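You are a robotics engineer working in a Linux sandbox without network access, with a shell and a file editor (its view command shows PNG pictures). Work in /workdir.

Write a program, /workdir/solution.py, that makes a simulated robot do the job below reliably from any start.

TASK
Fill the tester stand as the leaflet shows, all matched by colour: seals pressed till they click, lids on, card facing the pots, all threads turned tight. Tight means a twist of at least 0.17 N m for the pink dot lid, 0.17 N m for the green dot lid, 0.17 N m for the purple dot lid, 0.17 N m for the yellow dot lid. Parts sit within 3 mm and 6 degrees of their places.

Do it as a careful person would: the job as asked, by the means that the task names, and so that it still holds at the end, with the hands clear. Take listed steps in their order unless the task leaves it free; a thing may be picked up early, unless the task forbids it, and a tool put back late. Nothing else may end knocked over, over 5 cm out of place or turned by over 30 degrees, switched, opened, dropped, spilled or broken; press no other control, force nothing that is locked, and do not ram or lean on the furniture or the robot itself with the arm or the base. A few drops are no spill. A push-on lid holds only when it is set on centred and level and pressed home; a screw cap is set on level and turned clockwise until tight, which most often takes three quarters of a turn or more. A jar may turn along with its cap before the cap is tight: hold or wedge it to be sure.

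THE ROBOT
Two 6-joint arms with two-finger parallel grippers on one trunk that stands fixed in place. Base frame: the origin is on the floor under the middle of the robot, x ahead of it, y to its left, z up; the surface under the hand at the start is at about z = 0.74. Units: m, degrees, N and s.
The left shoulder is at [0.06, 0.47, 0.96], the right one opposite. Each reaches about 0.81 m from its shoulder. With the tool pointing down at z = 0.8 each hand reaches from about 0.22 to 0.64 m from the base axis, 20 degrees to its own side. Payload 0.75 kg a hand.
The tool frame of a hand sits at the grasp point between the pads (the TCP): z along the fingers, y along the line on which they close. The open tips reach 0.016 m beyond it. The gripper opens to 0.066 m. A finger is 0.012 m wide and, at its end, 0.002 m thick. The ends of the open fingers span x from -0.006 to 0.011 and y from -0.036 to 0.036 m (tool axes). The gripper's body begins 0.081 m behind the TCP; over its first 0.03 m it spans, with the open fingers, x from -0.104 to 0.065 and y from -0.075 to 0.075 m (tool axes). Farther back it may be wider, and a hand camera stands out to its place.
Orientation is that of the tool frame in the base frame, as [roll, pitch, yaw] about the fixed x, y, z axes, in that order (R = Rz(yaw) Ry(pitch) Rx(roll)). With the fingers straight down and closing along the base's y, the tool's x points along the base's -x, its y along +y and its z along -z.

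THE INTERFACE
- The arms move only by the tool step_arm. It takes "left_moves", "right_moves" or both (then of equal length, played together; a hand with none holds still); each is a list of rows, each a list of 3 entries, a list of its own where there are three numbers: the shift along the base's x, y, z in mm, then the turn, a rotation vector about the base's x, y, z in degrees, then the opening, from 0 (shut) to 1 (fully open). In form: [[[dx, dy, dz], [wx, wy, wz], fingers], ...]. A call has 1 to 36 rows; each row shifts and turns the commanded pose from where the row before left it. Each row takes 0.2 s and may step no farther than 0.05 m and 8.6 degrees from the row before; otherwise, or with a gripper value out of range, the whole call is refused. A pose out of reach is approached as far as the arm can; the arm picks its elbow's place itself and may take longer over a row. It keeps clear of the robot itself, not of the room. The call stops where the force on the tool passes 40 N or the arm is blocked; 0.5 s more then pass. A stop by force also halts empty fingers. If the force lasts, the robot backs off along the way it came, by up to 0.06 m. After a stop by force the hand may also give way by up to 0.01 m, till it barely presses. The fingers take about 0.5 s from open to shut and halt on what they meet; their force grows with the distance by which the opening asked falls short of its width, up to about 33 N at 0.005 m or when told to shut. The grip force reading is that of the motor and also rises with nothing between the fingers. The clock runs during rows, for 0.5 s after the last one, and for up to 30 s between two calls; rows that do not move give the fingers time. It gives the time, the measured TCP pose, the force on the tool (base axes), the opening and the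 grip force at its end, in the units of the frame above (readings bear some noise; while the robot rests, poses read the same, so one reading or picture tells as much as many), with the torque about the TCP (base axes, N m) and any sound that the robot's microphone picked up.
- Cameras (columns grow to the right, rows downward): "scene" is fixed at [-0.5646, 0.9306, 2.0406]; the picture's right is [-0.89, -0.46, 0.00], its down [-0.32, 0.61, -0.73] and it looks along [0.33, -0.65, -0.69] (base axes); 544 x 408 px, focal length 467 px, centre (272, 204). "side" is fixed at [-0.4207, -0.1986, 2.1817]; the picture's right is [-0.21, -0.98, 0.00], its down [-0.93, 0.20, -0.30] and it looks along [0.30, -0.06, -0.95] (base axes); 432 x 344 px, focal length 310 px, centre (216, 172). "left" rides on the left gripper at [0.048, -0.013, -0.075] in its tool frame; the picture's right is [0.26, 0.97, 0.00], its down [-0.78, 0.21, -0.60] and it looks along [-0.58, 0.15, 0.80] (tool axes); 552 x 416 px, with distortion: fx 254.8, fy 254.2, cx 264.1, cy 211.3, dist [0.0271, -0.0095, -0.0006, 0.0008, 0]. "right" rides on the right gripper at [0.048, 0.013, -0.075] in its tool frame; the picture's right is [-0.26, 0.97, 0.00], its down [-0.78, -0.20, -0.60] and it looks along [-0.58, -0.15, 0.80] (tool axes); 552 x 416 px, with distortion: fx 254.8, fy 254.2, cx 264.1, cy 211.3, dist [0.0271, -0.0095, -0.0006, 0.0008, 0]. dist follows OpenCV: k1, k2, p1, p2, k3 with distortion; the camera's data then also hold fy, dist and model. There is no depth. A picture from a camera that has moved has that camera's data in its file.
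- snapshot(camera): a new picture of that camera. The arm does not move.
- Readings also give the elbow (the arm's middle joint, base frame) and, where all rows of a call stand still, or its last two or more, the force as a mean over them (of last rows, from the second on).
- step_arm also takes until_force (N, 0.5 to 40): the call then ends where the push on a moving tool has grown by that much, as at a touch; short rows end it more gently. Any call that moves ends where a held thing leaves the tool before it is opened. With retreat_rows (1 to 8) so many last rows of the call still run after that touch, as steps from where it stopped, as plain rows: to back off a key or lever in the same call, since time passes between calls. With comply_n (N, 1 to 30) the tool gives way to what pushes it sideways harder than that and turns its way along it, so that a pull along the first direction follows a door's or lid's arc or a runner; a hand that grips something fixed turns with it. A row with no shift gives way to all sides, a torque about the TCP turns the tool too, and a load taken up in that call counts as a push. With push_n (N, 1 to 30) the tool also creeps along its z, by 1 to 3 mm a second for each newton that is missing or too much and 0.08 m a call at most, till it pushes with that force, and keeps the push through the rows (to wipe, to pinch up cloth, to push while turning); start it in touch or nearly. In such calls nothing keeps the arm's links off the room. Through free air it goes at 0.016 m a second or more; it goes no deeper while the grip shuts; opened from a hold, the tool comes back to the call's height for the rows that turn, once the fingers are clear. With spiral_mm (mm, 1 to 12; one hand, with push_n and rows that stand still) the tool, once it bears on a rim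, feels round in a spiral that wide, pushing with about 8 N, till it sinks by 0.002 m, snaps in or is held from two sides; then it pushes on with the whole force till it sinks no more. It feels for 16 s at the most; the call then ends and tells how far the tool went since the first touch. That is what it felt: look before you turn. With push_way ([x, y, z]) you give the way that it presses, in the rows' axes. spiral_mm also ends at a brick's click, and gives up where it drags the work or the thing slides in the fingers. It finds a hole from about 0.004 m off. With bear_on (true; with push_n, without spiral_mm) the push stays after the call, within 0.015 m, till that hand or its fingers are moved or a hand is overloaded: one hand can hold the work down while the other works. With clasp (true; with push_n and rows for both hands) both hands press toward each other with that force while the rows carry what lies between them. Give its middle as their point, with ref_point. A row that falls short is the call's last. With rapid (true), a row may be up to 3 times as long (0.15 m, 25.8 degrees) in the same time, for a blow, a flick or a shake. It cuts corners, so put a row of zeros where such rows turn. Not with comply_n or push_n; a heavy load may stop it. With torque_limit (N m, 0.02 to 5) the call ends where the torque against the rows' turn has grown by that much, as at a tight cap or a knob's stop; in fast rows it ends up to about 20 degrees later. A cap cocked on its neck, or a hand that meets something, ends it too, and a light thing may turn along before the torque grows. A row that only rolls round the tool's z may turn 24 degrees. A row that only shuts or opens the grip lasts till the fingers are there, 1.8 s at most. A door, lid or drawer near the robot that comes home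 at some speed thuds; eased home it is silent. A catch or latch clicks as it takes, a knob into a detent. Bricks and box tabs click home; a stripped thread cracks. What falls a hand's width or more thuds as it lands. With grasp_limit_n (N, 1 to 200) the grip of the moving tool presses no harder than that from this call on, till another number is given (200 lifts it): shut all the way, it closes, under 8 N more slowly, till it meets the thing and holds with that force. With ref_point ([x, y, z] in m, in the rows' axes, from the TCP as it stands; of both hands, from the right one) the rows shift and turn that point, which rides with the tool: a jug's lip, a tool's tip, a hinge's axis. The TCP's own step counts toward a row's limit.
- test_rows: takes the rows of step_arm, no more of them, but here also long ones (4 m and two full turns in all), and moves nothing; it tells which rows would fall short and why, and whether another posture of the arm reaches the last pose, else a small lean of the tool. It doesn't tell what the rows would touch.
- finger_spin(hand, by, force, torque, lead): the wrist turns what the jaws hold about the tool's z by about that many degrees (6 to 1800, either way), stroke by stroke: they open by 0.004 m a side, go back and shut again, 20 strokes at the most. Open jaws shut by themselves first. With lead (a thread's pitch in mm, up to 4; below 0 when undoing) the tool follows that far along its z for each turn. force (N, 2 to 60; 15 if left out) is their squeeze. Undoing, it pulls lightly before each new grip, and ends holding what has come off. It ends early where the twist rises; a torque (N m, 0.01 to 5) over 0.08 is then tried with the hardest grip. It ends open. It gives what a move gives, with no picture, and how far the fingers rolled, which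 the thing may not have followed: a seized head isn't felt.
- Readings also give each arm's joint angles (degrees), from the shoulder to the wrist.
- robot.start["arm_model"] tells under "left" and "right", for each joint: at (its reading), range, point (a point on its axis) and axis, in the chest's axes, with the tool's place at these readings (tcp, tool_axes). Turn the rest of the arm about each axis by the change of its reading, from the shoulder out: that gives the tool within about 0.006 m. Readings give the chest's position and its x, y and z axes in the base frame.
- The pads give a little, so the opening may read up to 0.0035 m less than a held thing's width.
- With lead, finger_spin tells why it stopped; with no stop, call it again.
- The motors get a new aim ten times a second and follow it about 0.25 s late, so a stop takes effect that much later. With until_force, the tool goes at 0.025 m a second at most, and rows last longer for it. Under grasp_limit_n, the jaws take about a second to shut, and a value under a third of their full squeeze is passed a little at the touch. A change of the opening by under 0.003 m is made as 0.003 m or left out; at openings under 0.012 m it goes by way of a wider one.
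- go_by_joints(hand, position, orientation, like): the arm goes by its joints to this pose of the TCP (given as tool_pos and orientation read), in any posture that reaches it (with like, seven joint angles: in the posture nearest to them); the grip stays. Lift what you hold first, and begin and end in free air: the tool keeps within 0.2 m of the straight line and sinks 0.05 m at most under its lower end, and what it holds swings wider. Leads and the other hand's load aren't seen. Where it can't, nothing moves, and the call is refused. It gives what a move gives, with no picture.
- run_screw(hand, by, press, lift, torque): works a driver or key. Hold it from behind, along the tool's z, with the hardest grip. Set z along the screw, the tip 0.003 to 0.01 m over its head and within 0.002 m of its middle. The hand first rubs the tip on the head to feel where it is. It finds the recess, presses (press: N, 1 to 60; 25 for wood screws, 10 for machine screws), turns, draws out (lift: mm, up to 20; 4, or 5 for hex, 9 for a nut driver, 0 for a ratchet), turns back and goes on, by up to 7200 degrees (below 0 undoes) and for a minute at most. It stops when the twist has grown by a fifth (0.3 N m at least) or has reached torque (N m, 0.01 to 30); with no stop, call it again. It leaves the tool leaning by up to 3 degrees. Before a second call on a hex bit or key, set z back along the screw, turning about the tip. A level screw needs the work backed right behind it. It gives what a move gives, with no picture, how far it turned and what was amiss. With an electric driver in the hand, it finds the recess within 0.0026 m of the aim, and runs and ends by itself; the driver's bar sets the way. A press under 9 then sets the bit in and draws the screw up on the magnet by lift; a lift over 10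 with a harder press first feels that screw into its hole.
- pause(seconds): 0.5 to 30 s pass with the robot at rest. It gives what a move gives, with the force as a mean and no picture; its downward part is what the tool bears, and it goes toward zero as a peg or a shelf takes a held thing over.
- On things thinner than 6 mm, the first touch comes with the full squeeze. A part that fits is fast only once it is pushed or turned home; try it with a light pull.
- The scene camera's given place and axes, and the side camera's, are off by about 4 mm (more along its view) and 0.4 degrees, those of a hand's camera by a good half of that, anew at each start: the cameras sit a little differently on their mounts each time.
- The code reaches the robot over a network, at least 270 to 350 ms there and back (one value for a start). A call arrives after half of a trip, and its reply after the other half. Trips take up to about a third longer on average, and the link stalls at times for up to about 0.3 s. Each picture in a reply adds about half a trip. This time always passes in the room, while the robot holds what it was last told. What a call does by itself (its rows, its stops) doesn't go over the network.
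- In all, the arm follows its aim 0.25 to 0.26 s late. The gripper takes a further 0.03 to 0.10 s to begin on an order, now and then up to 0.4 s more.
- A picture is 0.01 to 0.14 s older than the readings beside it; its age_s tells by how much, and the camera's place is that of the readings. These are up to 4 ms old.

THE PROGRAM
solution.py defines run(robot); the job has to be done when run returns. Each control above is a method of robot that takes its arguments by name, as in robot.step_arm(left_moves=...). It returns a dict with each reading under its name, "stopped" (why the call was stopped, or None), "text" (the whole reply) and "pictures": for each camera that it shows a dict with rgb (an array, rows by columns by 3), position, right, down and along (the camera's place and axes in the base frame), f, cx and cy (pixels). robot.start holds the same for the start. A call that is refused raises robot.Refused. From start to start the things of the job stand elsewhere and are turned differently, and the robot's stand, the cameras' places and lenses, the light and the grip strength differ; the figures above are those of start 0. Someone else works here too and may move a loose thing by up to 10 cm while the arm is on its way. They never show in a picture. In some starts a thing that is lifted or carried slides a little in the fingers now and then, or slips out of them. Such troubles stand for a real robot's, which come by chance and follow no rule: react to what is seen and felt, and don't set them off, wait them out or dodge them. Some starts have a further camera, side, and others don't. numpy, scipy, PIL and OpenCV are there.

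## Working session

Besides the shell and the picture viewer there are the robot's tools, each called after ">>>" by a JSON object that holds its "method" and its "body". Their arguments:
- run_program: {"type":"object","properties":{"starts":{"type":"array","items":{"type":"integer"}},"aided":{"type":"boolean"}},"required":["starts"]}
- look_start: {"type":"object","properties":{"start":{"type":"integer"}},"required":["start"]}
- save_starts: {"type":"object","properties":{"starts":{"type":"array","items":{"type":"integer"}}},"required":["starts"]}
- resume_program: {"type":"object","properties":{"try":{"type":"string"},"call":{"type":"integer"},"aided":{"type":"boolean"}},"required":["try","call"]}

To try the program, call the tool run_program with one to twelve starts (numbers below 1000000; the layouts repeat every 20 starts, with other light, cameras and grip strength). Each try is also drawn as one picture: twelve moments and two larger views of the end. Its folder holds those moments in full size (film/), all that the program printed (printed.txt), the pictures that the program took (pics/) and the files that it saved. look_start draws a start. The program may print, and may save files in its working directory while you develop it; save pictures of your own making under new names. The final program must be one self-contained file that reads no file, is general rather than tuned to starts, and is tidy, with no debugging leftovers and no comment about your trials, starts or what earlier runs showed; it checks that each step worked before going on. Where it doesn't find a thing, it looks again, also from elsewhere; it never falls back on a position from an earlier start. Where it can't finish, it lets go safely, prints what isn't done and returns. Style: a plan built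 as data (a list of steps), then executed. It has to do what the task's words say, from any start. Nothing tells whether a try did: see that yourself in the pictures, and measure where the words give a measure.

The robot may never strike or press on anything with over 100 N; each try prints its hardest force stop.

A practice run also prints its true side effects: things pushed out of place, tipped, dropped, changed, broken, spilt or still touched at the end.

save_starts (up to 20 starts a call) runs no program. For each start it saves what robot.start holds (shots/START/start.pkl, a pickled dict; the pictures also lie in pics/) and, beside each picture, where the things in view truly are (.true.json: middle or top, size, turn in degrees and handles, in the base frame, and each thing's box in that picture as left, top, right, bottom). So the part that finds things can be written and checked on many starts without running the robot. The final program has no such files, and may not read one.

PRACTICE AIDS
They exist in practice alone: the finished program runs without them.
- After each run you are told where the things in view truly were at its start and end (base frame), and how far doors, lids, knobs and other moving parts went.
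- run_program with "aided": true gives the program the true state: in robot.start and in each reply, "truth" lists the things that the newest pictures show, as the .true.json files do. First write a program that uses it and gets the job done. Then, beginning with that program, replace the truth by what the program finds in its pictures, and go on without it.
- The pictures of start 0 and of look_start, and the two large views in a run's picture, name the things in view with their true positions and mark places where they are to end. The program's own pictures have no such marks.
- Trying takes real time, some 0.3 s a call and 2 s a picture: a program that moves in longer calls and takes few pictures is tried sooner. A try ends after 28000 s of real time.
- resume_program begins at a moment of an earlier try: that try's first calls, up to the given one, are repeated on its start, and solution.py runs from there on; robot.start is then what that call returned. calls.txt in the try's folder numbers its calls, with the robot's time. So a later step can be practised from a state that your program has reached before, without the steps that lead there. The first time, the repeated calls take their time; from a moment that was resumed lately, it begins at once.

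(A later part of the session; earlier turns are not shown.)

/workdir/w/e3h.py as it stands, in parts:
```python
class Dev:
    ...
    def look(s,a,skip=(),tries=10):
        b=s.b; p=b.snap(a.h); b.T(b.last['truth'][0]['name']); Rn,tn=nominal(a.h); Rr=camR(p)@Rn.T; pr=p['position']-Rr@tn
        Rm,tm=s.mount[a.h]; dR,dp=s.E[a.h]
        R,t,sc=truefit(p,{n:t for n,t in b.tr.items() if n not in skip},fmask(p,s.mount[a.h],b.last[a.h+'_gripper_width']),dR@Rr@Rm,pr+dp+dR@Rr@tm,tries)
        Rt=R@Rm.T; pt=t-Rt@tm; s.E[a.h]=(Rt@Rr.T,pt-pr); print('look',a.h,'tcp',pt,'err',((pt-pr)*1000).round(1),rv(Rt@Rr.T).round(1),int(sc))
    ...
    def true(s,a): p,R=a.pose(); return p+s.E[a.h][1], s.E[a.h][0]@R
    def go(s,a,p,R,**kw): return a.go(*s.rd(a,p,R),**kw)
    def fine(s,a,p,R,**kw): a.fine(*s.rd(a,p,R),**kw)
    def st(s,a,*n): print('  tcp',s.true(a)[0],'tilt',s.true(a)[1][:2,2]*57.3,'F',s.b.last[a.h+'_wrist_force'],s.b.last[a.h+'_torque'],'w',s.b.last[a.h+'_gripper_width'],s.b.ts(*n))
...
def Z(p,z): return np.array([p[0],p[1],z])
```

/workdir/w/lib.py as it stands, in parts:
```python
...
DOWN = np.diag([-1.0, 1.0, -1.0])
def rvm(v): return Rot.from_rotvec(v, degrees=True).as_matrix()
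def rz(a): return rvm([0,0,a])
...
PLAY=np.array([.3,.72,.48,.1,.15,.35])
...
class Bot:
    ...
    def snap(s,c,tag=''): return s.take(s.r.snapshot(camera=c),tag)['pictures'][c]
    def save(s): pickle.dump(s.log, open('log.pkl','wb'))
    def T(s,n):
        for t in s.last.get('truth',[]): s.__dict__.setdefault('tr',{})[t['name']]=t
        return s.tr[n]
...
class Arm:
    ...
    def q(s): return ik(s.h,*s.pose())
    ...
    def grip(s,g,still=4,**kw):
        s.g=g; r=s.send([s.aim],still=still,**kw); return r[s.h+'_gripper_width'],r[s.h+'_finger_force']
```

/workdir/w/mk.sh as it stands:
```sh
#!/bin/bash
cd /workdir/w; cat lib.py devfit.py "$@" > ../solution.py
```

>>> {"method": "run_program", "body": {"starts": [10], "aided": true}}

```text
start 10: the program ran to its end; ended at 94 s after 68 calls; force stops 0; side effects: honey pot seal is still touched; picture: runs/006_start10/film.png
truly, at the start (base frame, m): tester stand middle [0.427, 0.032, 0.754], turned -169.0 degrees; pink pot middle [0.384, 0.362, 0.765], turned -88.0 degrees; green pot middle [0.3, 0.359, 0.765], turned -88.0 degrees; purple pot middle [0.394, 0.289, 0.765], turned 165.0 degrees; yellow pot middle [0.303, 0.275, 0.765], turned -88.0 degrees; header card middle [0.459, 0.322, 0.794], turned -88.0 degrees; pink seal middle [0.485, -0.188, 0.752], turned 90.0 degrees; pink dot lid middle [0.347, -0.272, 0.756], turned 90.0 degrees; green seal middle [0.278, -0.188, 0.752], turned 90.0 degrees; green dot lid middle [0.485, -0.272, 0.756], turned 90.0 degrees; purple seal middle [0.416, -0.188, 0.752], turned 90.0 degrees; purple dot lid middle [0.278, -0.272, 0.756], turned 90.0 degrees; yellow seal middle [0.347, -0.188, 0.752], turned 90.0 degrees; yellow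 dot lid middle [0.416, -0.272, 0.756], turned 90.0 degrees; lid tray middle [0.382, -0.23, 0.745], turned -90.0 degrees; pot tray middle [0.369, 0.319, 0.75], turned -88.0 degrees
truly, at the end (base frame, m): tester stand middle [0.427, 0.032, 0.754], turned -169.0 degrees; pink pot middle [0.384, 0.362, 0.765], turned -88.0 degrees; green pot middle [0.3, 0.359, 0.765], turned -88.0 degrees; purple pot middle [0.394, 0.289, 0.765], turned 165.0 degrees; yellow pot middle [0.317, 0.018, 0.773], turned -168.0 degrees; header card middle [0.459, 0.322, 0.794], turned -88.0 degrees; pink seal middle [0.486, -0.188, 0.752], turned 90.0 degrees; pink dot lid middle [0.348, -0.272, 0.756], turned 90.0 degrees; green seal middle [0.279, -0.188, 0.752], turned 90.0 degrees; green dot lid middle [0.486, -0.272, 0.756], turned 90.0 degrees; purple seal middle [0.417, -0.188, 0.752], turned 90.0 degrees; purple dot lid middle [0.279, -0.272, 0.756], turned 90.0 degrees; yellow seal middle [0.318, 0.018, 0.815], turned 135.0 degrees; yellow dot lid middle [0.417, -0.272, 0.756], turned 90.0 degrees; pot tray middle [0.369, 0.319, 0.75], turned -88.0 degrees; lid tray middle [0.382, -0.23, 0.745], turned -90.0 degrees
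25 -0.63 -0.05  0.25  0.08]
   fine [ 0.8 -0.7  0.4] [-0.1  0.  -0.3] [ 0.06  0.25 -0.5  -0.05  0.25 -0.18]
   fine [-1.5  0.   0. ] [0.1 0.2 0.6] [ 0.06  0.25 -0.74 -0.26  0.32  0.44]
look right tcp [ 0.3503 -0.1891  0.7899] err [-2.2  4.5 -0.4] [ 1.6 -0.4 -5.6] 3785
   fine [ 0.6 -0.1  0. ] [-0.3  0.1 -0. ] [ 0.06  0.09 -0.44 -0.06  0.32  0.26]
   fine [-1.4 -0.9  1.4] [ 0.   0.3 -0. ] [ 0.06  0.41 -0.65 -0.34  0.32  0.48]
   fine [-0.3 -0.6 -1. ] [-0.2 -0.3 -0. ] [ 0.06  0.4  -0.65  0.21  0.65 -0.13]
   fine [-2.2 -1.2 -1.5] [-0.4  0.5  0.1] [ 0.06  0.4  -0.65  0.09  0.2  -0.04]
  tcp [ 0.3493 -0.1896  0.7672] tilt [-0.2812 -0.0581] F [0.2, 0.6, 5.5] [-0.05, 0.07, 0.07] w 0.0328 seal [0.348, -0.188, 0.752] y90 t0 |
(0.0128, 33.9)
  tcp [ 0.35   -0.1897  0.7674] tilt [ 0.0127 -0.1566] F [-0.6, 0.9, 4.5] [-0.05, 0.03, 0.02] w 0.0128 seal [0.348, -0.191, 0.752] y89 t0 |
  tcp [ 0.353  -0.1871  0.8503] tilt [ 0.0131 -0.0566] F [-0.3, -0.2, -3.1] [0.03, -0.08, -0.02] w 0.0128 seal [0.351, -0.188, 0.836] y89 t1 |
   fine [ 4.3 -1.3  0.4] [ 0.2 -0.1 -0.4] [ 0.43 -0.09 -1.36 -0.55  0.87  0.38]
   fine [-3.1 -1.7 -2.8] [-0.8  0.5  0.2] [ 0.23 -0.39 -1.36 -0.55  0.2   0.38]
   fine [ 1.9  0.1 -1.1] [ 0.1 -0.3 -0. ] [ 0.32 -0.39 -1.36 -0.55  0.5   0.38]
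   fine [-1.4  0.8  1.1] [-0.  -0.1 -0. ] [ 0.12 -0.39 -1.36 -0.55  0.41  0.38]
  tcp [0.3184 0.0216 0.8291] tilt [ 0.0945 -0.014 ] F [3.6, 6.3, -2.6] [0.07, -0.05, 0.07] w 0.0128 seal [0.316, 0.019, 0.814] y135 t1 | pot [0.317, 0.018, 0.773] y-168 t0 |
   fine [2.6 0.4 1.5] [ 0.4 -0.1 -0. ] [ 0.39 -0.39 -1.36 -0.55  0.55  0.64]
   fine [-2.2  0.8 -0.3] [-0.   0.  -0.1] [ 0.17 -0.39 -1.48 -0.55  0.55  0.28]
   fine [2.4 1.  4. ] [ 0.2 -0.1 -0. ] [ 0.32 -0.39 -0.65 -0.55 -0.01  0.39]
   fine [-1.2  1.2 -3.3] [ 0.3 -0.2 -0. ] [ 0.14 -0.39 -1.21 -0.55  0.95  0.14]
  tcp [0.3182 0.0218 0.8247] tilt [0.2361 0.2687] F [2.8, 3.8, 1.8] [-0.12, 0.01, 0.09] w 0.0128 seal [0.315, 0.019, 0.81] y135 t1 | pot [0.317, 0.018, 0.773] y-168 t0 |
   fine [ 0.8 -1.9  0.5] [-0.3  0.2 -0.1] [ 0.3  -0.39 -1.22 -0.55  0.55  0.16]
   fine [-0.3  2.3  1.9] [ 0.2 -0.1  0.5] [ 0.15 -0.39 -0.6  -0.55  0.55  0.46]
   fine [-0.5 -2.4 -3.1] [-0.4  0.2 -0.2] [ 0.15 -0.39 -1.17 -0.55  0.69  0.3 ]
   fine [ 0.3 -0.5  1.1] [-0.   0.2  0.2] [ 0.15 -0.39 -1.05 -0.55  0.4   0.6 ]
  tcp [0.3205 0.0203 0.8291] tilt [-0.183  -0.0162] F [-0.5, -1.4, -3.8] [0.08, -0.06, -0.1] w 0.0128 seal [0.318, 0.018, 0.814] y135 t1 | pot [0.317, 0.018, 0.773] y-168 t0 |
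```

```bash
cd /workdir; cat $(ls -d runs/* | tail -1)/printed.txt | sed 's/  */ /g'; tail -2 $(ls -d runs/* | tail -1)/calls.txt
```

```text
look left tcp [0.3008 0.2943 0.8683] err [ 3. 15. 6.2] [-8.3 2. -1.1] 1535
 fine [-0.1 -0.5 -0.4] [-0.6 -0.4 -0.1] [-0.43 1.41 -1.36 0.74 0.2 -0.91]
 fine [-0.2 -0.8 -0.3] [ 0. -0.4 0. ] [-0.14 1.41 -1.46 0.29 0.47 -0.23]
 fine [-0.1 0. -0.2] [ 0.1 0.2 -0.1] [-0.16 1.41 -1.3 0.4 0.23 -0.44]
look left tcp [0.305 0.2631 0.8111] err [2.2 3.3 2.5] [-0.9 0.2 -0.5] 1571
 fine [-0. 0.8 1.7] [-0.1 0.1 -0. ] [-0.36 1.72 -1.32 0.61 -0.1 -0.81]
 fine [-1.3 1.7 -2.1] [0.2 0.4 0.1] [-0.36 1.44 -1.32 0.61 -0.1 -0.81]
 fine [ 1.8 -1.4 1.9] [-0.4 -0.4 0.2] [-0.36 1.68 -1.16 0.61 -0.1 -0.7 ]
 fine [-2.8 1.8 -2.5] [ 0.4 0.6 -0.7] [-0.36 1.36 -1.41 0.61 -0.27 -1.45]
 tcp [0.3051 0.275 0.777 ] tilt [ 0.0734 -0.2731] F [1.0, -1.4, 3.0] [0.03, 0.05, -0.08] w 0.066 pot [0.303, 0.275, 0.765] y-88 t0 |
(0.048, 12.7)
 tcp [0.306 0.2767 0.7768] tilt [ 0.1681 -0.0705] F [-0.9, 0.5, 4.7] [-0.16, 0.02, -0.03] w 0.048 pot [0.303, 0.275, 0.765] y-88 t0 |
 tcp [0.3086 0.2717 0.8536] tilt [ 0.2797 -0.2758] F [0.2, 0.6, -4.3] [-0.08, 0.0, 0.1] w 0.048 pot [0.306, 0.27, 0.841] y-89 t0 |
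look left tcp [0.3112 0.0165 0.812 ] err [ 1. 1.4 -2.1] [ 0.6 -0.5 -0.2] 6799
 fine [ 2.8 1.8 -1.1] [0. 0.1 0. ] [-0.62 0.12 -1.19 1.53 -0.47 -1.19]
 fine [-1.4 0.1 -1.6] [ 0.2 0.1 -0.1] [-0.48 0.12 -1.19 1.53 -0.47 -1.12]
 fine [-0.2 0.9 -1.6] [ 0.1 0.1 -0.1] [-0.48 0.12 -1.19 1.53 -0.47 -1.12]
 fine [ 1.4 -1.1 2.1] [-0. -0. 0.] [-0.48 0.12 -0.55 1.53 -0.96 -1.12]
look left tcp [0.3183 0.0138 0.8022] err [ 0.9 1.3 -2.1] [ 0.6 -0.5 -0.2] 6985
 tcp [0.3185 0.014 0.8021] tilt [ 0.041 -0.0335] F [-0.5, 1.8, -2.8] [-0.04, -0.04, -0.04] w 0.048 pot [0.319, 0.015, 0.794] y-168 t1 |
well [0.3166 0.0182 0. ]
 fine [-0.8 1.5 -3.7] [0.4 0. 0.1] [-0.48 -0.12 -0.88 1.53 -0.72 -0.92]
 fine [ 0.2 -0.2 -1.4] [ 0.2 -0. -0.5] [-0.48 -0.12 -0.65 1.53 -0.83 -1.36]
 fine [-0.6 1.4 -2.5] [0.2 0.1 0.4] [-0.48 -0.12 -0.96 1.53 -0.66 -0.98]
 fine [ 0.6 -0.6 0.4] [-0. -0. -0.1] [-0.48 -0.12 -0.73 1.53 -0.77 -1.1 ]
 tcp [0.3177 0.0147 0.7974] tilt [ 0.0399 -0.0326] F [-1.3, 0.0, -4.4] [-0.08, -0.06, 0.03] w 0.048 pot [0.318, 0.016, 0.789] y-168 t1 |
 fine [-0.2 1.4 -2.8] [ 0.1 0.1 -0.1] [-0.48 -0.25 -1.08 1.53 -0.47 -1.1 ]
 fine [0.4 0.1 1.5] [-0.1 -0.1 0.1] [-0.48 -0.03 -1.08 1.53 -0.44 -1.1 ]
 fine [ 0.4 -0.5 1.3] [ 0.1 0.1 -0. ] [-0.48 -0.14 -0.59 1.53 -0.99 -1.1 ]
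 fine [-0.6 1.2 -3.3] [ 0.1 0.1 -0. ] [-0.48 -0.14 -0.96 1.53 -0.62 -1.1 ]
 tcp [0.3157 0.0181 0.7941] tilt [-0.0953 0.1438] F [3.9, -8.5, -3.7] [0.06, 0.04, 0.05] w 0.048 pot [0.316, 0.019, 0.786] y-168 t1 |
 tcp [0.3167 0.0164 0.7945] tilt [ 0.2136 -0.4066] F [-3.0, 4.5, -0.2] [0.05, 0.03, 0.09] w 0.048 pot [0.317, 0.017, 0.786] y-168 t1 | stand [0.427, 0.032, 0.754] y-169 t0 |
 tcp [0.3166 0.0163 0.792 ] tilt [ 0.0588 -0.1308] F [-2.0, 6.5, 0.5] [-0.01, 0.0, -0.03] w 0.048 pot [0.317, 0.017, 0.784] y-168 t1 | stand [0.427, 0.032, 0.754] y-169 t0 |
 tcp [0.3161 0.0173 0.7873] tilt [ 0.1582 -0.1126] F [0.2, 1.4, 0.0] [-0.09, 0.02, -0.05] w 0.048 pot [0.317, 0.019, 0.779] y-168 t1 | stand [0.427, 0.032, 0.754] y-169 t0 |
 tcp [0.316 0.0167 0.7867] tilt [ 0.0388 -0.0318] F [-2.9, 5.9, 1.8] [0.01, -0.05, 0.02] w 0.048 pot [0.317, 0.018, 0.779] y-168 t1 | stand [0.427, 0.032, 0.754] y-169 t0 |
 tcp [0.3161 0.0171 0.7825] tilt [ 0.1745 -0.2095] F [0.4, 0.2, 1.4] [0.07, 0.02, -0.04] w 0.048 pot [0.316, 0.019, 0.774] y-168 t1 | stand [0.427, 0.032, 0.754] y-169 t0 |
 tcp [0.3166 0.0165 0.7815] tilt [0.0201 0.0665] F [-4.7, 8.2, 2.9] [-0.01, -0.05, -0.07] w 0.048 pot [0.317, 0.018, 0.774] y-168 t1 | stand [0.427, 0.032, 0.754] y-169 t0 |
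 tcp [0.3162 0.0162 0.7816] tilt [-0.1554 -0.0716] F [-0.7, 0.5, 0.1] [-0.04, -0.05, 0.0] w 0.066 pot [0.317, 0.018, 0.773] y-168 t0 |
 tcp [0.3303 0.2503 0.9873] tilt [ 1.9415 -0.5191] F [4.5, -3.1, 0.8] [-0.09, -0.02, -0.04] w 0.066 pot [0.317, 0.018, 0.773] y-168 t0 | stand [0.427, 0.032, 0.754] y-169 t0 |
look right tcp [ 0.3424 -0.1861 0.8382] err [-2.3 4.9 -0.2] [ 1.5 -0.3 -5.5] 5228
 fine [ 0.6 -1.5 -0.8] [ 0.1 -0. -0. ] [ 0.11 0.25 -0.63 -0.05 0.33 0.08]
 fine [-1.5 -1. -1.1] [-0.2 0.2 0.1] [ 0.06 0.25 -0.63 -0.05 0.25 0.08]
 fine [ 0.8 -0.7 0.4] [-0.1 0. -0.3] [ 0.06 0.25 -0.5 -0.05 0.25 -0.18]
 fine [-1.5 0. 0. ] [0.1 0.2 0.6] [ 0.06 0.25 -0.74 -0.26 0.32 0.44]
look right tcp [ 0.3503 -0.1891 0.7899] err [-2.2 4.5 -0.4] [ 1.6 -0.4 -5.6] 3785
 fine [ 0.6 -0.1 0. ] [-0.3 0.1 -0. ] [ 0.06 0.09 -0.44 -0.06 0.32 0.26]
 fine [-1.4 -0.9 1.4] [ 0. 0.3 -0. ] [ 0.06 0.41 -0.65 -0.34 0.32 0.48]
 fine [-0.3 -0.6 -1. ] [-0.2 -0.3 -0. ] [ 0.06 0.4 -0.65 0.21 0.65 -0.13]
 fine [-2.2 -1.2 -1.5] [-0.4 0.5 0.1] [ 0.06 0.4 -0.65 0.09 0.2 -0.04]
 tcp [ 0.3493 -0.1896 0.7672] tilt [-0.2812 -0.0581] F [0.2, 0.6, 5.5] [-0.05, 0.07, 0.07] w 0.0328 seal [0.348, -0.188, 0.752] y90 t0 |
(0.0128, 33.9)
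 tcp [ 0.35 -0.1897 0.7674] tilt [ 0.0127 -0.1566] F [-0.6, 0.9, 4.5] [-0.05, 0.03, 0.02] w 0.0128 seal [0.348, -0.191, 0.752] y89 t0 |
 tcp [ 0.353 -0.1871 0.8503] tilt [ 0.0131 -0.0566] F [-0.3, -0.2, -3.1] [0.03, -0.08, -0.02] w 0.0128 seal [0.351, -0.188, 0.836] y89 t1 |
 fine [ 4.3 -1.3 0.4] [ 0.2 -0.1 -0.4] [ 0.43 -0.09 -1.36 -0.55 0.87 0.38]
 fine [-3.1 -1.7 -2.8] [-0.8 0.5 0.2] [ 0.23 -0.39 -1.36 -0.55 0.2 0.38]
 fine [ 1.9 0.1 -1.1] [ 0.1 -0.3 -0. ] [ 0.32 -0.39 -1.36 -0.55 0.5 0.38]
 fine [-1.4 0.8 1.1] [-0. -0.1 -0. ] [ 0.12 -0.39 -1.36 -0.55 0.41 0.38]
 tcp [0.3184 0.0216 0.8291] tilt [ 0.0945 -0.014 ] F [3.6, 6.3, -2.6] [0.07, -0.05, 0.07] w 0.0128 seal [0.316, 0.019, 0.814] y135 t1 | pot [0.317, 0.018, 0.773] y-168 t0 |
 fine [2.6 0.4 1.5] [ 0.4 -0.1 -0. ] [ 0.39 -0.39 -1.36 -0.55 0.55 0.64]
 fine [-2.2 0.8 -0.3] [-0. 0. -0.1] [ 0.17 -0.39 -1.48 -0.55 0.55 0.28]
 fine [2.4 1. 4. ] [ 0.2 -0.1 -0. ] [ 0.32 -0.39 -0.65 -0.55 -0.01 0.39]
 fine [-1.2 1.2 -3.3] [ 0.3 -0.2 -0. ] [ 0.14 -0.39 -1.21 -0.55 0.95 0.14]
 tcp [0.3182 0.0218 0.8247] tilt [0.2361 0.2687] F [2.8, 3.8, 1.8] [-0.12, 0.01, 0.09] w 0.0128 seal [0.315, 0.019, 0.81] y135 t1 | pot [0.317, 0.018, 0.773] y-168 t0 |
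 fine [ 0.8 -1.9 0.5] [-0.3 0.2 -0.1] [ 0.3 -0.39 -1.22 -0.55 0.55 0.16]
 fine [-0.3 2.3 1.9] [ 0.2 -0.1 0.5] [ 0.15 -0.39 -0.6 -0.55 0.55 0.46]
 fine [-0.5 -2.4 -3.1] [-0.4 0.2 -0.2] [ 0.15 -0.39 -1.17 -0.55 0.69 0.3 ]
 fine [ 0.3 -0.5 1.1] [-0. 0.2 0.2] [ 0.15 -0.39 -1.05 -0.55 0.4 0.6 ]
 tcp [0.3205 0.0203 0.8291] tilt [-0.183 -0.0162] F [-0.5, -1.4, -3.8] [0.08, -0.06, -0.1] w 0.0128 seal [0.318, 0.018, 0.814] y135 t1 | pot [0.317, 0.018, 0.773] y-168 t0 |
67 93.6 s step_arm
68 94.0 s snapshot
```

```bash
cd /workdir/w; cat > e4.py <<'EOF'
X10={'left':[0.00149, 0.00116, -0.00033, 0.00199, -0.00032, -0.00407],'right':[-0.00212, -0.0018, 0.00483, -0.00026, 0.00026, 0.00212]}
PLAY*=.55
def run(robot):
    d=Dev(robot,X10); b=d.b; L,R=d.L,d.R
    R_=R; R.g=0; d.E['right']=(rvm([1.6,-.4,-5.6]),np.array([-.0022,.0045,-.0004]))
    Rt=rz(45)@DOWN; tgt=np.array([.3195,.0203,.826])
    N=('yellow seal','yellow pot','tester stand')
    for z in (.825,.822,.819,.816,.813):
        d.go(R,Z(tgt,z),Rt,step=.002,learn=False); d.st(R,*N)
    for F in (4,8,12,16,20,25):
        d.go(R,Z(tgt,.812),Rt,F=[0,0,-F],learn=False,still=3); d.st(R,*N); print(F,b.last.get('right_mean force'),(R.aim-R.q()).round(2))
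    b.snap('right')
    d.go(R,Z(tgt,.812),Rt,F=[0,0,0],learn=False,still=1); d.st(R,*N)
    R.grip(.5); d.go(R,Z(tgt,.86),Rt); b.snap('right'); d.st(R,*N)
    d.go(R,[.416,-.272,.86],DOWN,g=1); b.snap('right')
    c=np.array(b.T('yellow dot lid')['centre']); Rt=DOWN; off=Rt@[-.001,0,0]
    d.fine(R,Z(c+off,.80),Rt); d.look(R,['yellow seal','yellow pot'],tries=3); d.fine(R,Z(c+off,.792),Rt)
    d.go(R,Z(c+off,.767),Rt,step=.004,still=1); d.st(R,'yellow dot lid')
    print(R.grip(0)); d.st(R,'yellow dot lid'); b.snap('right')
    d.go(R,Z(c+off,.87),Rt,step=.02); d.st(R,'yellow dot lid')
    w=np.array(b.T('yellow pot')['centre']); Rt=rz(190)@DOWN
    d.go(R,Z(w,.87),rz(95)@DOWN); d.go(R,Z(w,.86),Rt); b.snap('right'); tgt=Z(w,.84)
    for i in range(3):
        d.fine(R,tgt,Rt,n=2); d.st(R,'yellow dot lid','yellow pot'); tgt=Z(d.true(R)[0]+w-b.T('yellow dot lid')['centre'],.83)
    b.snap('right'); b.save(); print(R.q(),R.sag,tgt)
EOF
./mk.sh e3h.py e4.py
```

```text
(no output)
```

>>> {"method": "resume_program", "body": {"try": "006_start10", "call": 67, "aided": true}}

```text
start 10: the program ran to its end; ended at 154 s after 39 calls; force stops 0; side effects: honey pot lid is still touched; picture: runs/007_start10/film.png
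truly, at the start (base frame, m): tester stand middle [0.427, 0.032, 0.754], turned -169.0 degrees; pink pot middle [0.384, 0.362, 0.765], turned -88.0 degrees; green pot middle [0.3, 0.359, 0.765], turned -88.0 degrees; purple pot middle [0.394, 0.289, 0.765], turned 165.0 degrees; yellow pot middle [0.303, 0.275, 0.765], turned -88.0 degrees; header card middle [0.459, 0.322, 0.794], turned -88.0 degrees; pink seal middle [0.485, -0.188, 0.752], turned 90.0 degrees; pink dot lid middle [0.347, -0.272, 0.756], turned 90.0 degrees; green seal middle [0.278, -0.188, 0.752], turned 90.0 degrees; green dot lid middle [0.485, -0.272, 0.756], turned 90.0 degrees; purple seal middle [0.416, -0.188, 0.752], turned 90.0 degrees; purple dot lid middle [0.278, -0.272, 0.756], turned 90.0 degrees; yellow seal middle [0.347, -0.188, 0.752], turned 90.0 degrees; yellow dot lid middle [0.416, -0.272, 0.756], turned 90.0 degrees; lid tray middle [0.382, -0.23, 0.745], turned -90.0 degrees; pot tray middle [0.369, 0.319, 0.75], turned -88.0 degrees
truly, at the end (base frame, m): tester stand middle [0.427, 0.032, 0.754], turned -169.0 degrees; pink pot middle [0.384, 0.362, 0.765], turned -88.0 degrees; green pot middle [0.3, 0.359, 0.765], turned -88.0 degrees; purple pot middle [0.394, 0.289, 0.765], turned 165.0 degrees; yellow pot middle [0.317, 0.018, 0.773], turned -168.0 degrees; header card middle [0.459, 0.322, 0.794], turned -88.0 degrees; pink seal middle [0.486, -0.188, 0.752], turned 90.0 degrees; pink dot lid middle [0.348, -0.272, 0.756], turned 90.0 degrees; green seal middle [0.279, -0.188, 0.752], turned 90.0 degrees; green dot lid middle [0.486, -0.272, 0.756], turned 90.0 degrees; purple seal middle [0.417, -0.188, 0.752], turned 90.0 degrees; purple dot lid middle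 [0.279, -0.272, 0.756], turned 90.0 degrees; yellow seal middle [0.317, 0.018, 0.798], turned 135.0 degrees; yellow dot lid middle [0.317, 0.019, 0.812], turned -67.0 degrees; pot tray middle [0.369, 0.319, 0.75], turned -88.0 degrees; lid tray middle [0.382, -0.23, 0.745], turned -90.0 degrees
6576] F [-3.3, -5.9, -1.4] [0.1, 0.02, -0.02] w 0.0128 seal [0.316, 0.02, 0.803] y135 t2 | pot [0.317, 0.018, 0.773] y-168 t0 | stand [0.427, 0.032, 0.754] y-169 t0 |
  tcp [0.32   0.024  0.8652] tilt [0.41   0.6585] F [-0.2, -1.2, -2.7] [0.01, -0.06, -0.02] w 0.0328 seal [0.317, 0.018, 0.798] y135 t0 | pot [0.317, 0.018, 0.773] y-168 t0 | stand [0.427, 0.032, 0.754] y-169 t0 |
   fine [-3.1 -2.1  3.1] [ 0.6 -0.8 -0.2] [-1.42  3.38 -1.2   0.9   0.23 -1.37]
   fine [-2.6 -1.9 -1.6] [-0.2  0.4  0. ] [-1.42  3.41 -1.67  0.9   0.24 -1.37]
   fine [ 0.4 -0.6 -0.9] [-0.2  0.5  0. ] [-1.42  3.03 -1.2   0.9  -0.37 -1.37]
   fine [ 2.4  0.5 -0.7] [-0.  -0.1  0. ] [-1.42  3.03 -1.2   0.9  -0.45 -1.37]
look right tcp [ 0.4228 -0.2734  0.7995] err [-0.5  3.4 -0.1] [ 1.5 -0.8 -5.5] 2712
   fine [2.5 1.2 1.7] [ 0.3 -0.5 -0.4] [-1.42  3.12 -0.93  0.85 -0.28 -1.72]
   fine [ 0.1 -0.1 -0.1] [ 0.2 -0.2  0.2] [-1.42  3.12 -1.12  0.85 -0.28 -1.46]
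  tcp [ 0.4174 -0.2727  0.7681] tilt [0.293  0.0442] F [1.1, 0.0, 2.7] [-0.01, 0.05, 0.01] w 0.066 lid [0.417, -0.272, 0.756] y90 t0 |
(0.0494, 33.3)
  tcp [ 0.4174 -0.273   0.7679] tilt [ 0.388  -0.0538] F [3.0, -0.6, 6.0] [-0.02, 0.13, 0.01] w 0.0494 lid [0.417, -0.274, 0.756] y90 t0 |
  tcp [ 0.421  -0.2701  0.865 ] tilt [-0.5033 -0.1608] F [0.4, -0.9, -3.4] [-0.01, -0.08, -0.05] w 0.0494 lid [0.419, -0.271, 0.854] y90 t1 |
   fine [-4.9 -8.9 -9. ] [-1.2  0.4  0.8] [ 0.56 -4.    8.94 -2.05 -9.67  1.65]
   fine [0.1 1.7 6.2] [ 0.5 -0.4  0.1] [ 0.56 -3.44  9.11 -2.05 -9.77  1.57]
  tcp [0.3171 0.0197 0.8462] tilt [0.4554 0.4549] F [-4.8, -9.9, 0.3] [0.04, -0.03, 0.03] w 0.0484 lid [0.316, 0.021, 0.832] y-67 t1 | pot [0.317, 0.018, 0.773] y-168 t0 |
   fine [-1.2  2.2  2.5] [ 0.3 -0.1  0.2] [ 0.56 -3.3   9.34 -2.05 -9.79  1.57]
   fine [-1.4  0.5 -0.5] [0.2 0.  0.2] [ 0.56 -3.3   8.97 -2.05 -9.42  1.57]
  tcp [0.3167 0.0172 0.8295] tilt [0.0004 0.169 ] F [0.5, 1.0, 2.2] [-0.01, -0.07, -0.06] w 0.0484 lid [0.316, 0.018, 0.815] y-67 t1 | pot [0.317, 0.018, 0.773] y-168 t0 |
   fine [-1.2 -1.2 -0.6] [-0.7  0.4  0.2] [  0.56  -3.63   9.46  -2.05 -10.37   1.57]
   fine [ 0.3  0.8 -3.2] [ 0.1 -0.1  0.2] [ 0.56 -3.63  9.45 -2.05 -9.9   1.57]
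  tcp [0.318  0.018  0.8268] tilt [0.1165 0.0882] F [5.3, 9.0, -0.6] [-0.07, 0.09, 0.01] w 0.0484 lid [0.317, 0.019, 0.812] y-67 t1 | pot [0.317, 0.018, 0.773] y-168 t0 |
[  61.9623   49.2771   56.8682   -0.1108   75.413  -133.7188] [ 0.5596 -3.63    9.4506 -2.0524 -9.8955  1.5717] [0.318 0.017 0.83 ]
```

```bash
cd /workdir; cat $(ls -d runs/* | tail -1)/printed.txt | sed 's/  */ /g' | head -32; tail -2 $(ls -d runs/* | tail -1)/calls.txt
```

```text
 tcp [0.319 0.0239 0.8284] tilt [0.4105 0.5171] F [3.4, 8.2, -0.2] [-0.06, 0.08, 0.03] w 0.0128 seal [0.316, 0.021, 0.813] y135 t1 | pot [0.317, 0.018, 0.773] y-168 t0 | stand [0.427, 0.032, 0.754] y-169 t0 |
 tcp [0.3179 0.023 0.8252] tilt [0.275 0.6565] F [0.9, 1.5, -1.6] [0.02, -0.05, -0.07] w 0.0128 seal [0.315, 0.021, 0.81] y135 t1 | pot [0.317, 0.018, 0.773] y-168 t0 | stand [0.427, 0.032, 0.754] y-169 t0 |
 tcp [0.3185 0.0241 0.8255] tilt [0.4163 0.7993] F [0.5, 1.3, -1.0] [-0.1, -0.01, 0.07] w 0.0128 seal [0.316, 0.022, 0.811] y135 t1 | pot [0.317, 0.018, 0.773] y-168 t0 | stand [0.427, 0.032, 0.754] y-169 t0 |
 tcp [0.3189 0.0245 0.8227] tilt [0.764 1.1561] F [3.3, 6.5, 0.2] [-0.05, 0.05, 0.01] w 0.0128 seal [0.317, 0.022, 0.808] y135 t1 | pot [0.317, 0.018, 0.773] y-168 t0 | stand [0.427, 0.032, 0.754] y-169 t0 |
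 tcp [0.319 0.0236 0.8231] tilt [0.6952 0.9434] F [-1.9, -5.4, 0.7] [-0.07, -0.03, 0.09] w 0.0128 seal [0.317, 0.021, 0.808] y135 t1 | pot [0.317, 0.018, 0.773] y-168 t0 | stand [0.427, 0.032, 0.754] y-169 t0 |
 tcp [0.3191 0.0238 0.8215] tilt [0.6941 0.943 ] F [-0.7, -1.7, 1.0] [-0.06, 0.05, 0.08] w 0.0128 seal [0.317, 0.022, 0.806] y135 t1 | pot [0.317, 0.018, 0.773] y-168 t0 | stand [0.427, 0.032, 0.754] y-169 t0 |
4 [-1.5, -2.89, 1.41] [-0.39 1.91 -0.08 0.15 0.28 0.36]
 tcp [0.3184 0.0232 0.8174] tilt [0.4812 0.8708] F [0.4, 2.8, 2.3] [-0.03, -0.02, 0.05] w 0.0128 seal [0.316, 0.021, 0.802] y135 t1 | pot [0.317, 0.018, 0.773] y-168 t0 | stand [0.427, 0.032, 0.754] y-169 t0 |
8 [0.65, 1.12, 1.8] [-0.38 2.13 -0.13 0.04 0.65 0.31]
 tcp [0.3184 0.0231 0.817 ] tilt [0.4101 0.9412] F [-0.1, 1.5, 8.5] [0.01, 0.04, -0.02] w 0.0128 seal [0.316, 0.021, 0.802] y135 t1 | pot [0.317, 0.018, 0.773] y-168 t0 | stand [0.427, 0.032, 0.754] y-169 t0 |
12 [0.35, 0.74, 7.36] [-0.34 2.62 0.06 -0.13 0.72 0.38]
 tcp [0.3183 0.023 0.817 ] tilt [0.4109 0.7998] F [-1.6, -2.0, 9.8] [0.27, -0.09, -0.01] w 0.0128 seal [0.316, 0.021, 0.802] y135 t1 | pot [0.317, 0.018, 0.773] y-168 t0 | stand [0.427, 0.032, 0.754] y-169 t0 |
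16 [-0.76, -0.72, 10.49] [-0.37 3.03 0.48 -0.02 0.51 0.32]
 tcp [0.3183 0.023 0.8169] tilt [0.3398 0.8701] F [0.8, 0.5, 14.5] [0.26, 0.16, -0.01] w 0.0128 seal [0.316, 0.021, 0.802] y135 t1 | pot [0.317, 0.018, 0.773] y-168 t0 | stand [0.427, 0.032, 0.754] y-169 t0 |
20 [0.76, 1.26, 14.97] [-0.33 3.51 0.72 -0.08 0.52 0.39]
 tcp [0.3182 0.0232 0.8168] tilt [0.4805 1.0122] F [3.1, 5.0, 19.1] [0.11, 0.22, 0.02] w 0.0128 seal [0.316, 0.021, 0.802] y135 t2 | pot [0.317, 0.018, 0.773] y-168 t0 | stand [0.427, 0.032, 0.754] y-169 t0 |
25 [2.52, 4.8, 19.15] [-0.37 4.24 0.8 0. 0.82 0.34]
 tcp [0.3183 0.0228 0.8182] tilt [0.2702 0.6576] F [-3.3, -5.9, -1.4] [0.1, 0.02, -0.02] w 0.0128 seal [0.316, 0.02, 0.803] y135 t2 | pot [0.317, 0.018, 0.773] y-168 t0 | stand [0.427, 0.032, 0.754] y-169 t0 |
 tcp [0.32 0.024 0.8652] tilt [0.41 0.6585] F [-0.2, -1.2, -2.7] [0.01, -0.06, -0.02] w 0.0328 seal [0.317, 0.018, 0.798] y135 t0 | pot [0.317, 0.018, 0.773] y-168 t0 | stand [0.427, 0.032, 0.754] y-169 t0 |
 fine [-3.1 -2.1 3.1] [ 0.6 -0.8 -0.2] [-1.42 3.38 -1.2 0.9 0.23 -1.37]
 fine [-2.6 -1.9 -1.6] [-0.2 0.4 0. ] [-1.42 3.41 -1.67 0.9 0.24 -1.37]
 fine [ 0.4 -0.6 -0.9] [-0.2 0.5 0. ] [-1.42 3.03 -1.2 0.9 -0.37 -1.37]
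 fine [ 2.4 0.5 -0.7] [-0. -0.1 0. ] [-1.42 3.03 -1.2 0.9 -0.45 -1.37]
look right tcp [ 0.4228 -0.2734 0.7995] err [-0.5 3.4 -0.1] [ 1.5 -0.8 -5.5] 2712
 fine [2.5 1.2 1.7] [ 0.3 -0.5 -0.4] [-1.42 3.12 -0.93 0.85 -0.28 -1.72]
 fine [ 0.1 -0.1 -0.1] [ 0.2 -0.2 0.2] [-1.42 3.12 -1.12 0.85 -0.28 -1.46]
 tcp [ 0.4174 -0.2727 0.7681] tilt [0.293 0.0442] F [1.1, 0.0, 2.7] [-0.01, 0.05, 0.01] w 0.066 lid [0.417, -0.272, 0.756] y90 t0 |
(0.0494, 33.3)
 tcp [ 0.4174 -0.273 0.7679] tilt [ 0.388 -0.0538] F [3.0, -0.6, 6.0] [-0.02, 0.13, 0.01] w 0.0494 lid [0.417, -0.274, 0.756] y90 t0 |
 tcp [ 0.421 -0.2701 0.865 ] tilt [-0.5033 -0.1608] F [0.4, -0.9, -3.4] [-0.01, -0.08, -0.05] w 0.0494 lid [0.419, -0.271, 0.854] y90 t1 |
 fine [-4.9 -8.9 -9. ] [-1.2 0.4 0.8] [ 0.56 -4. 8.94 -2.05 -9.67 1.65]
 fine [0.1 1.7 6.2] [ 0.5 -0.4 0.1] [ 0.56 -3.44 9.11 -2.05 -9.77 1.57]
105 152.8 s step_arm
106 153.2 s snapshot
```

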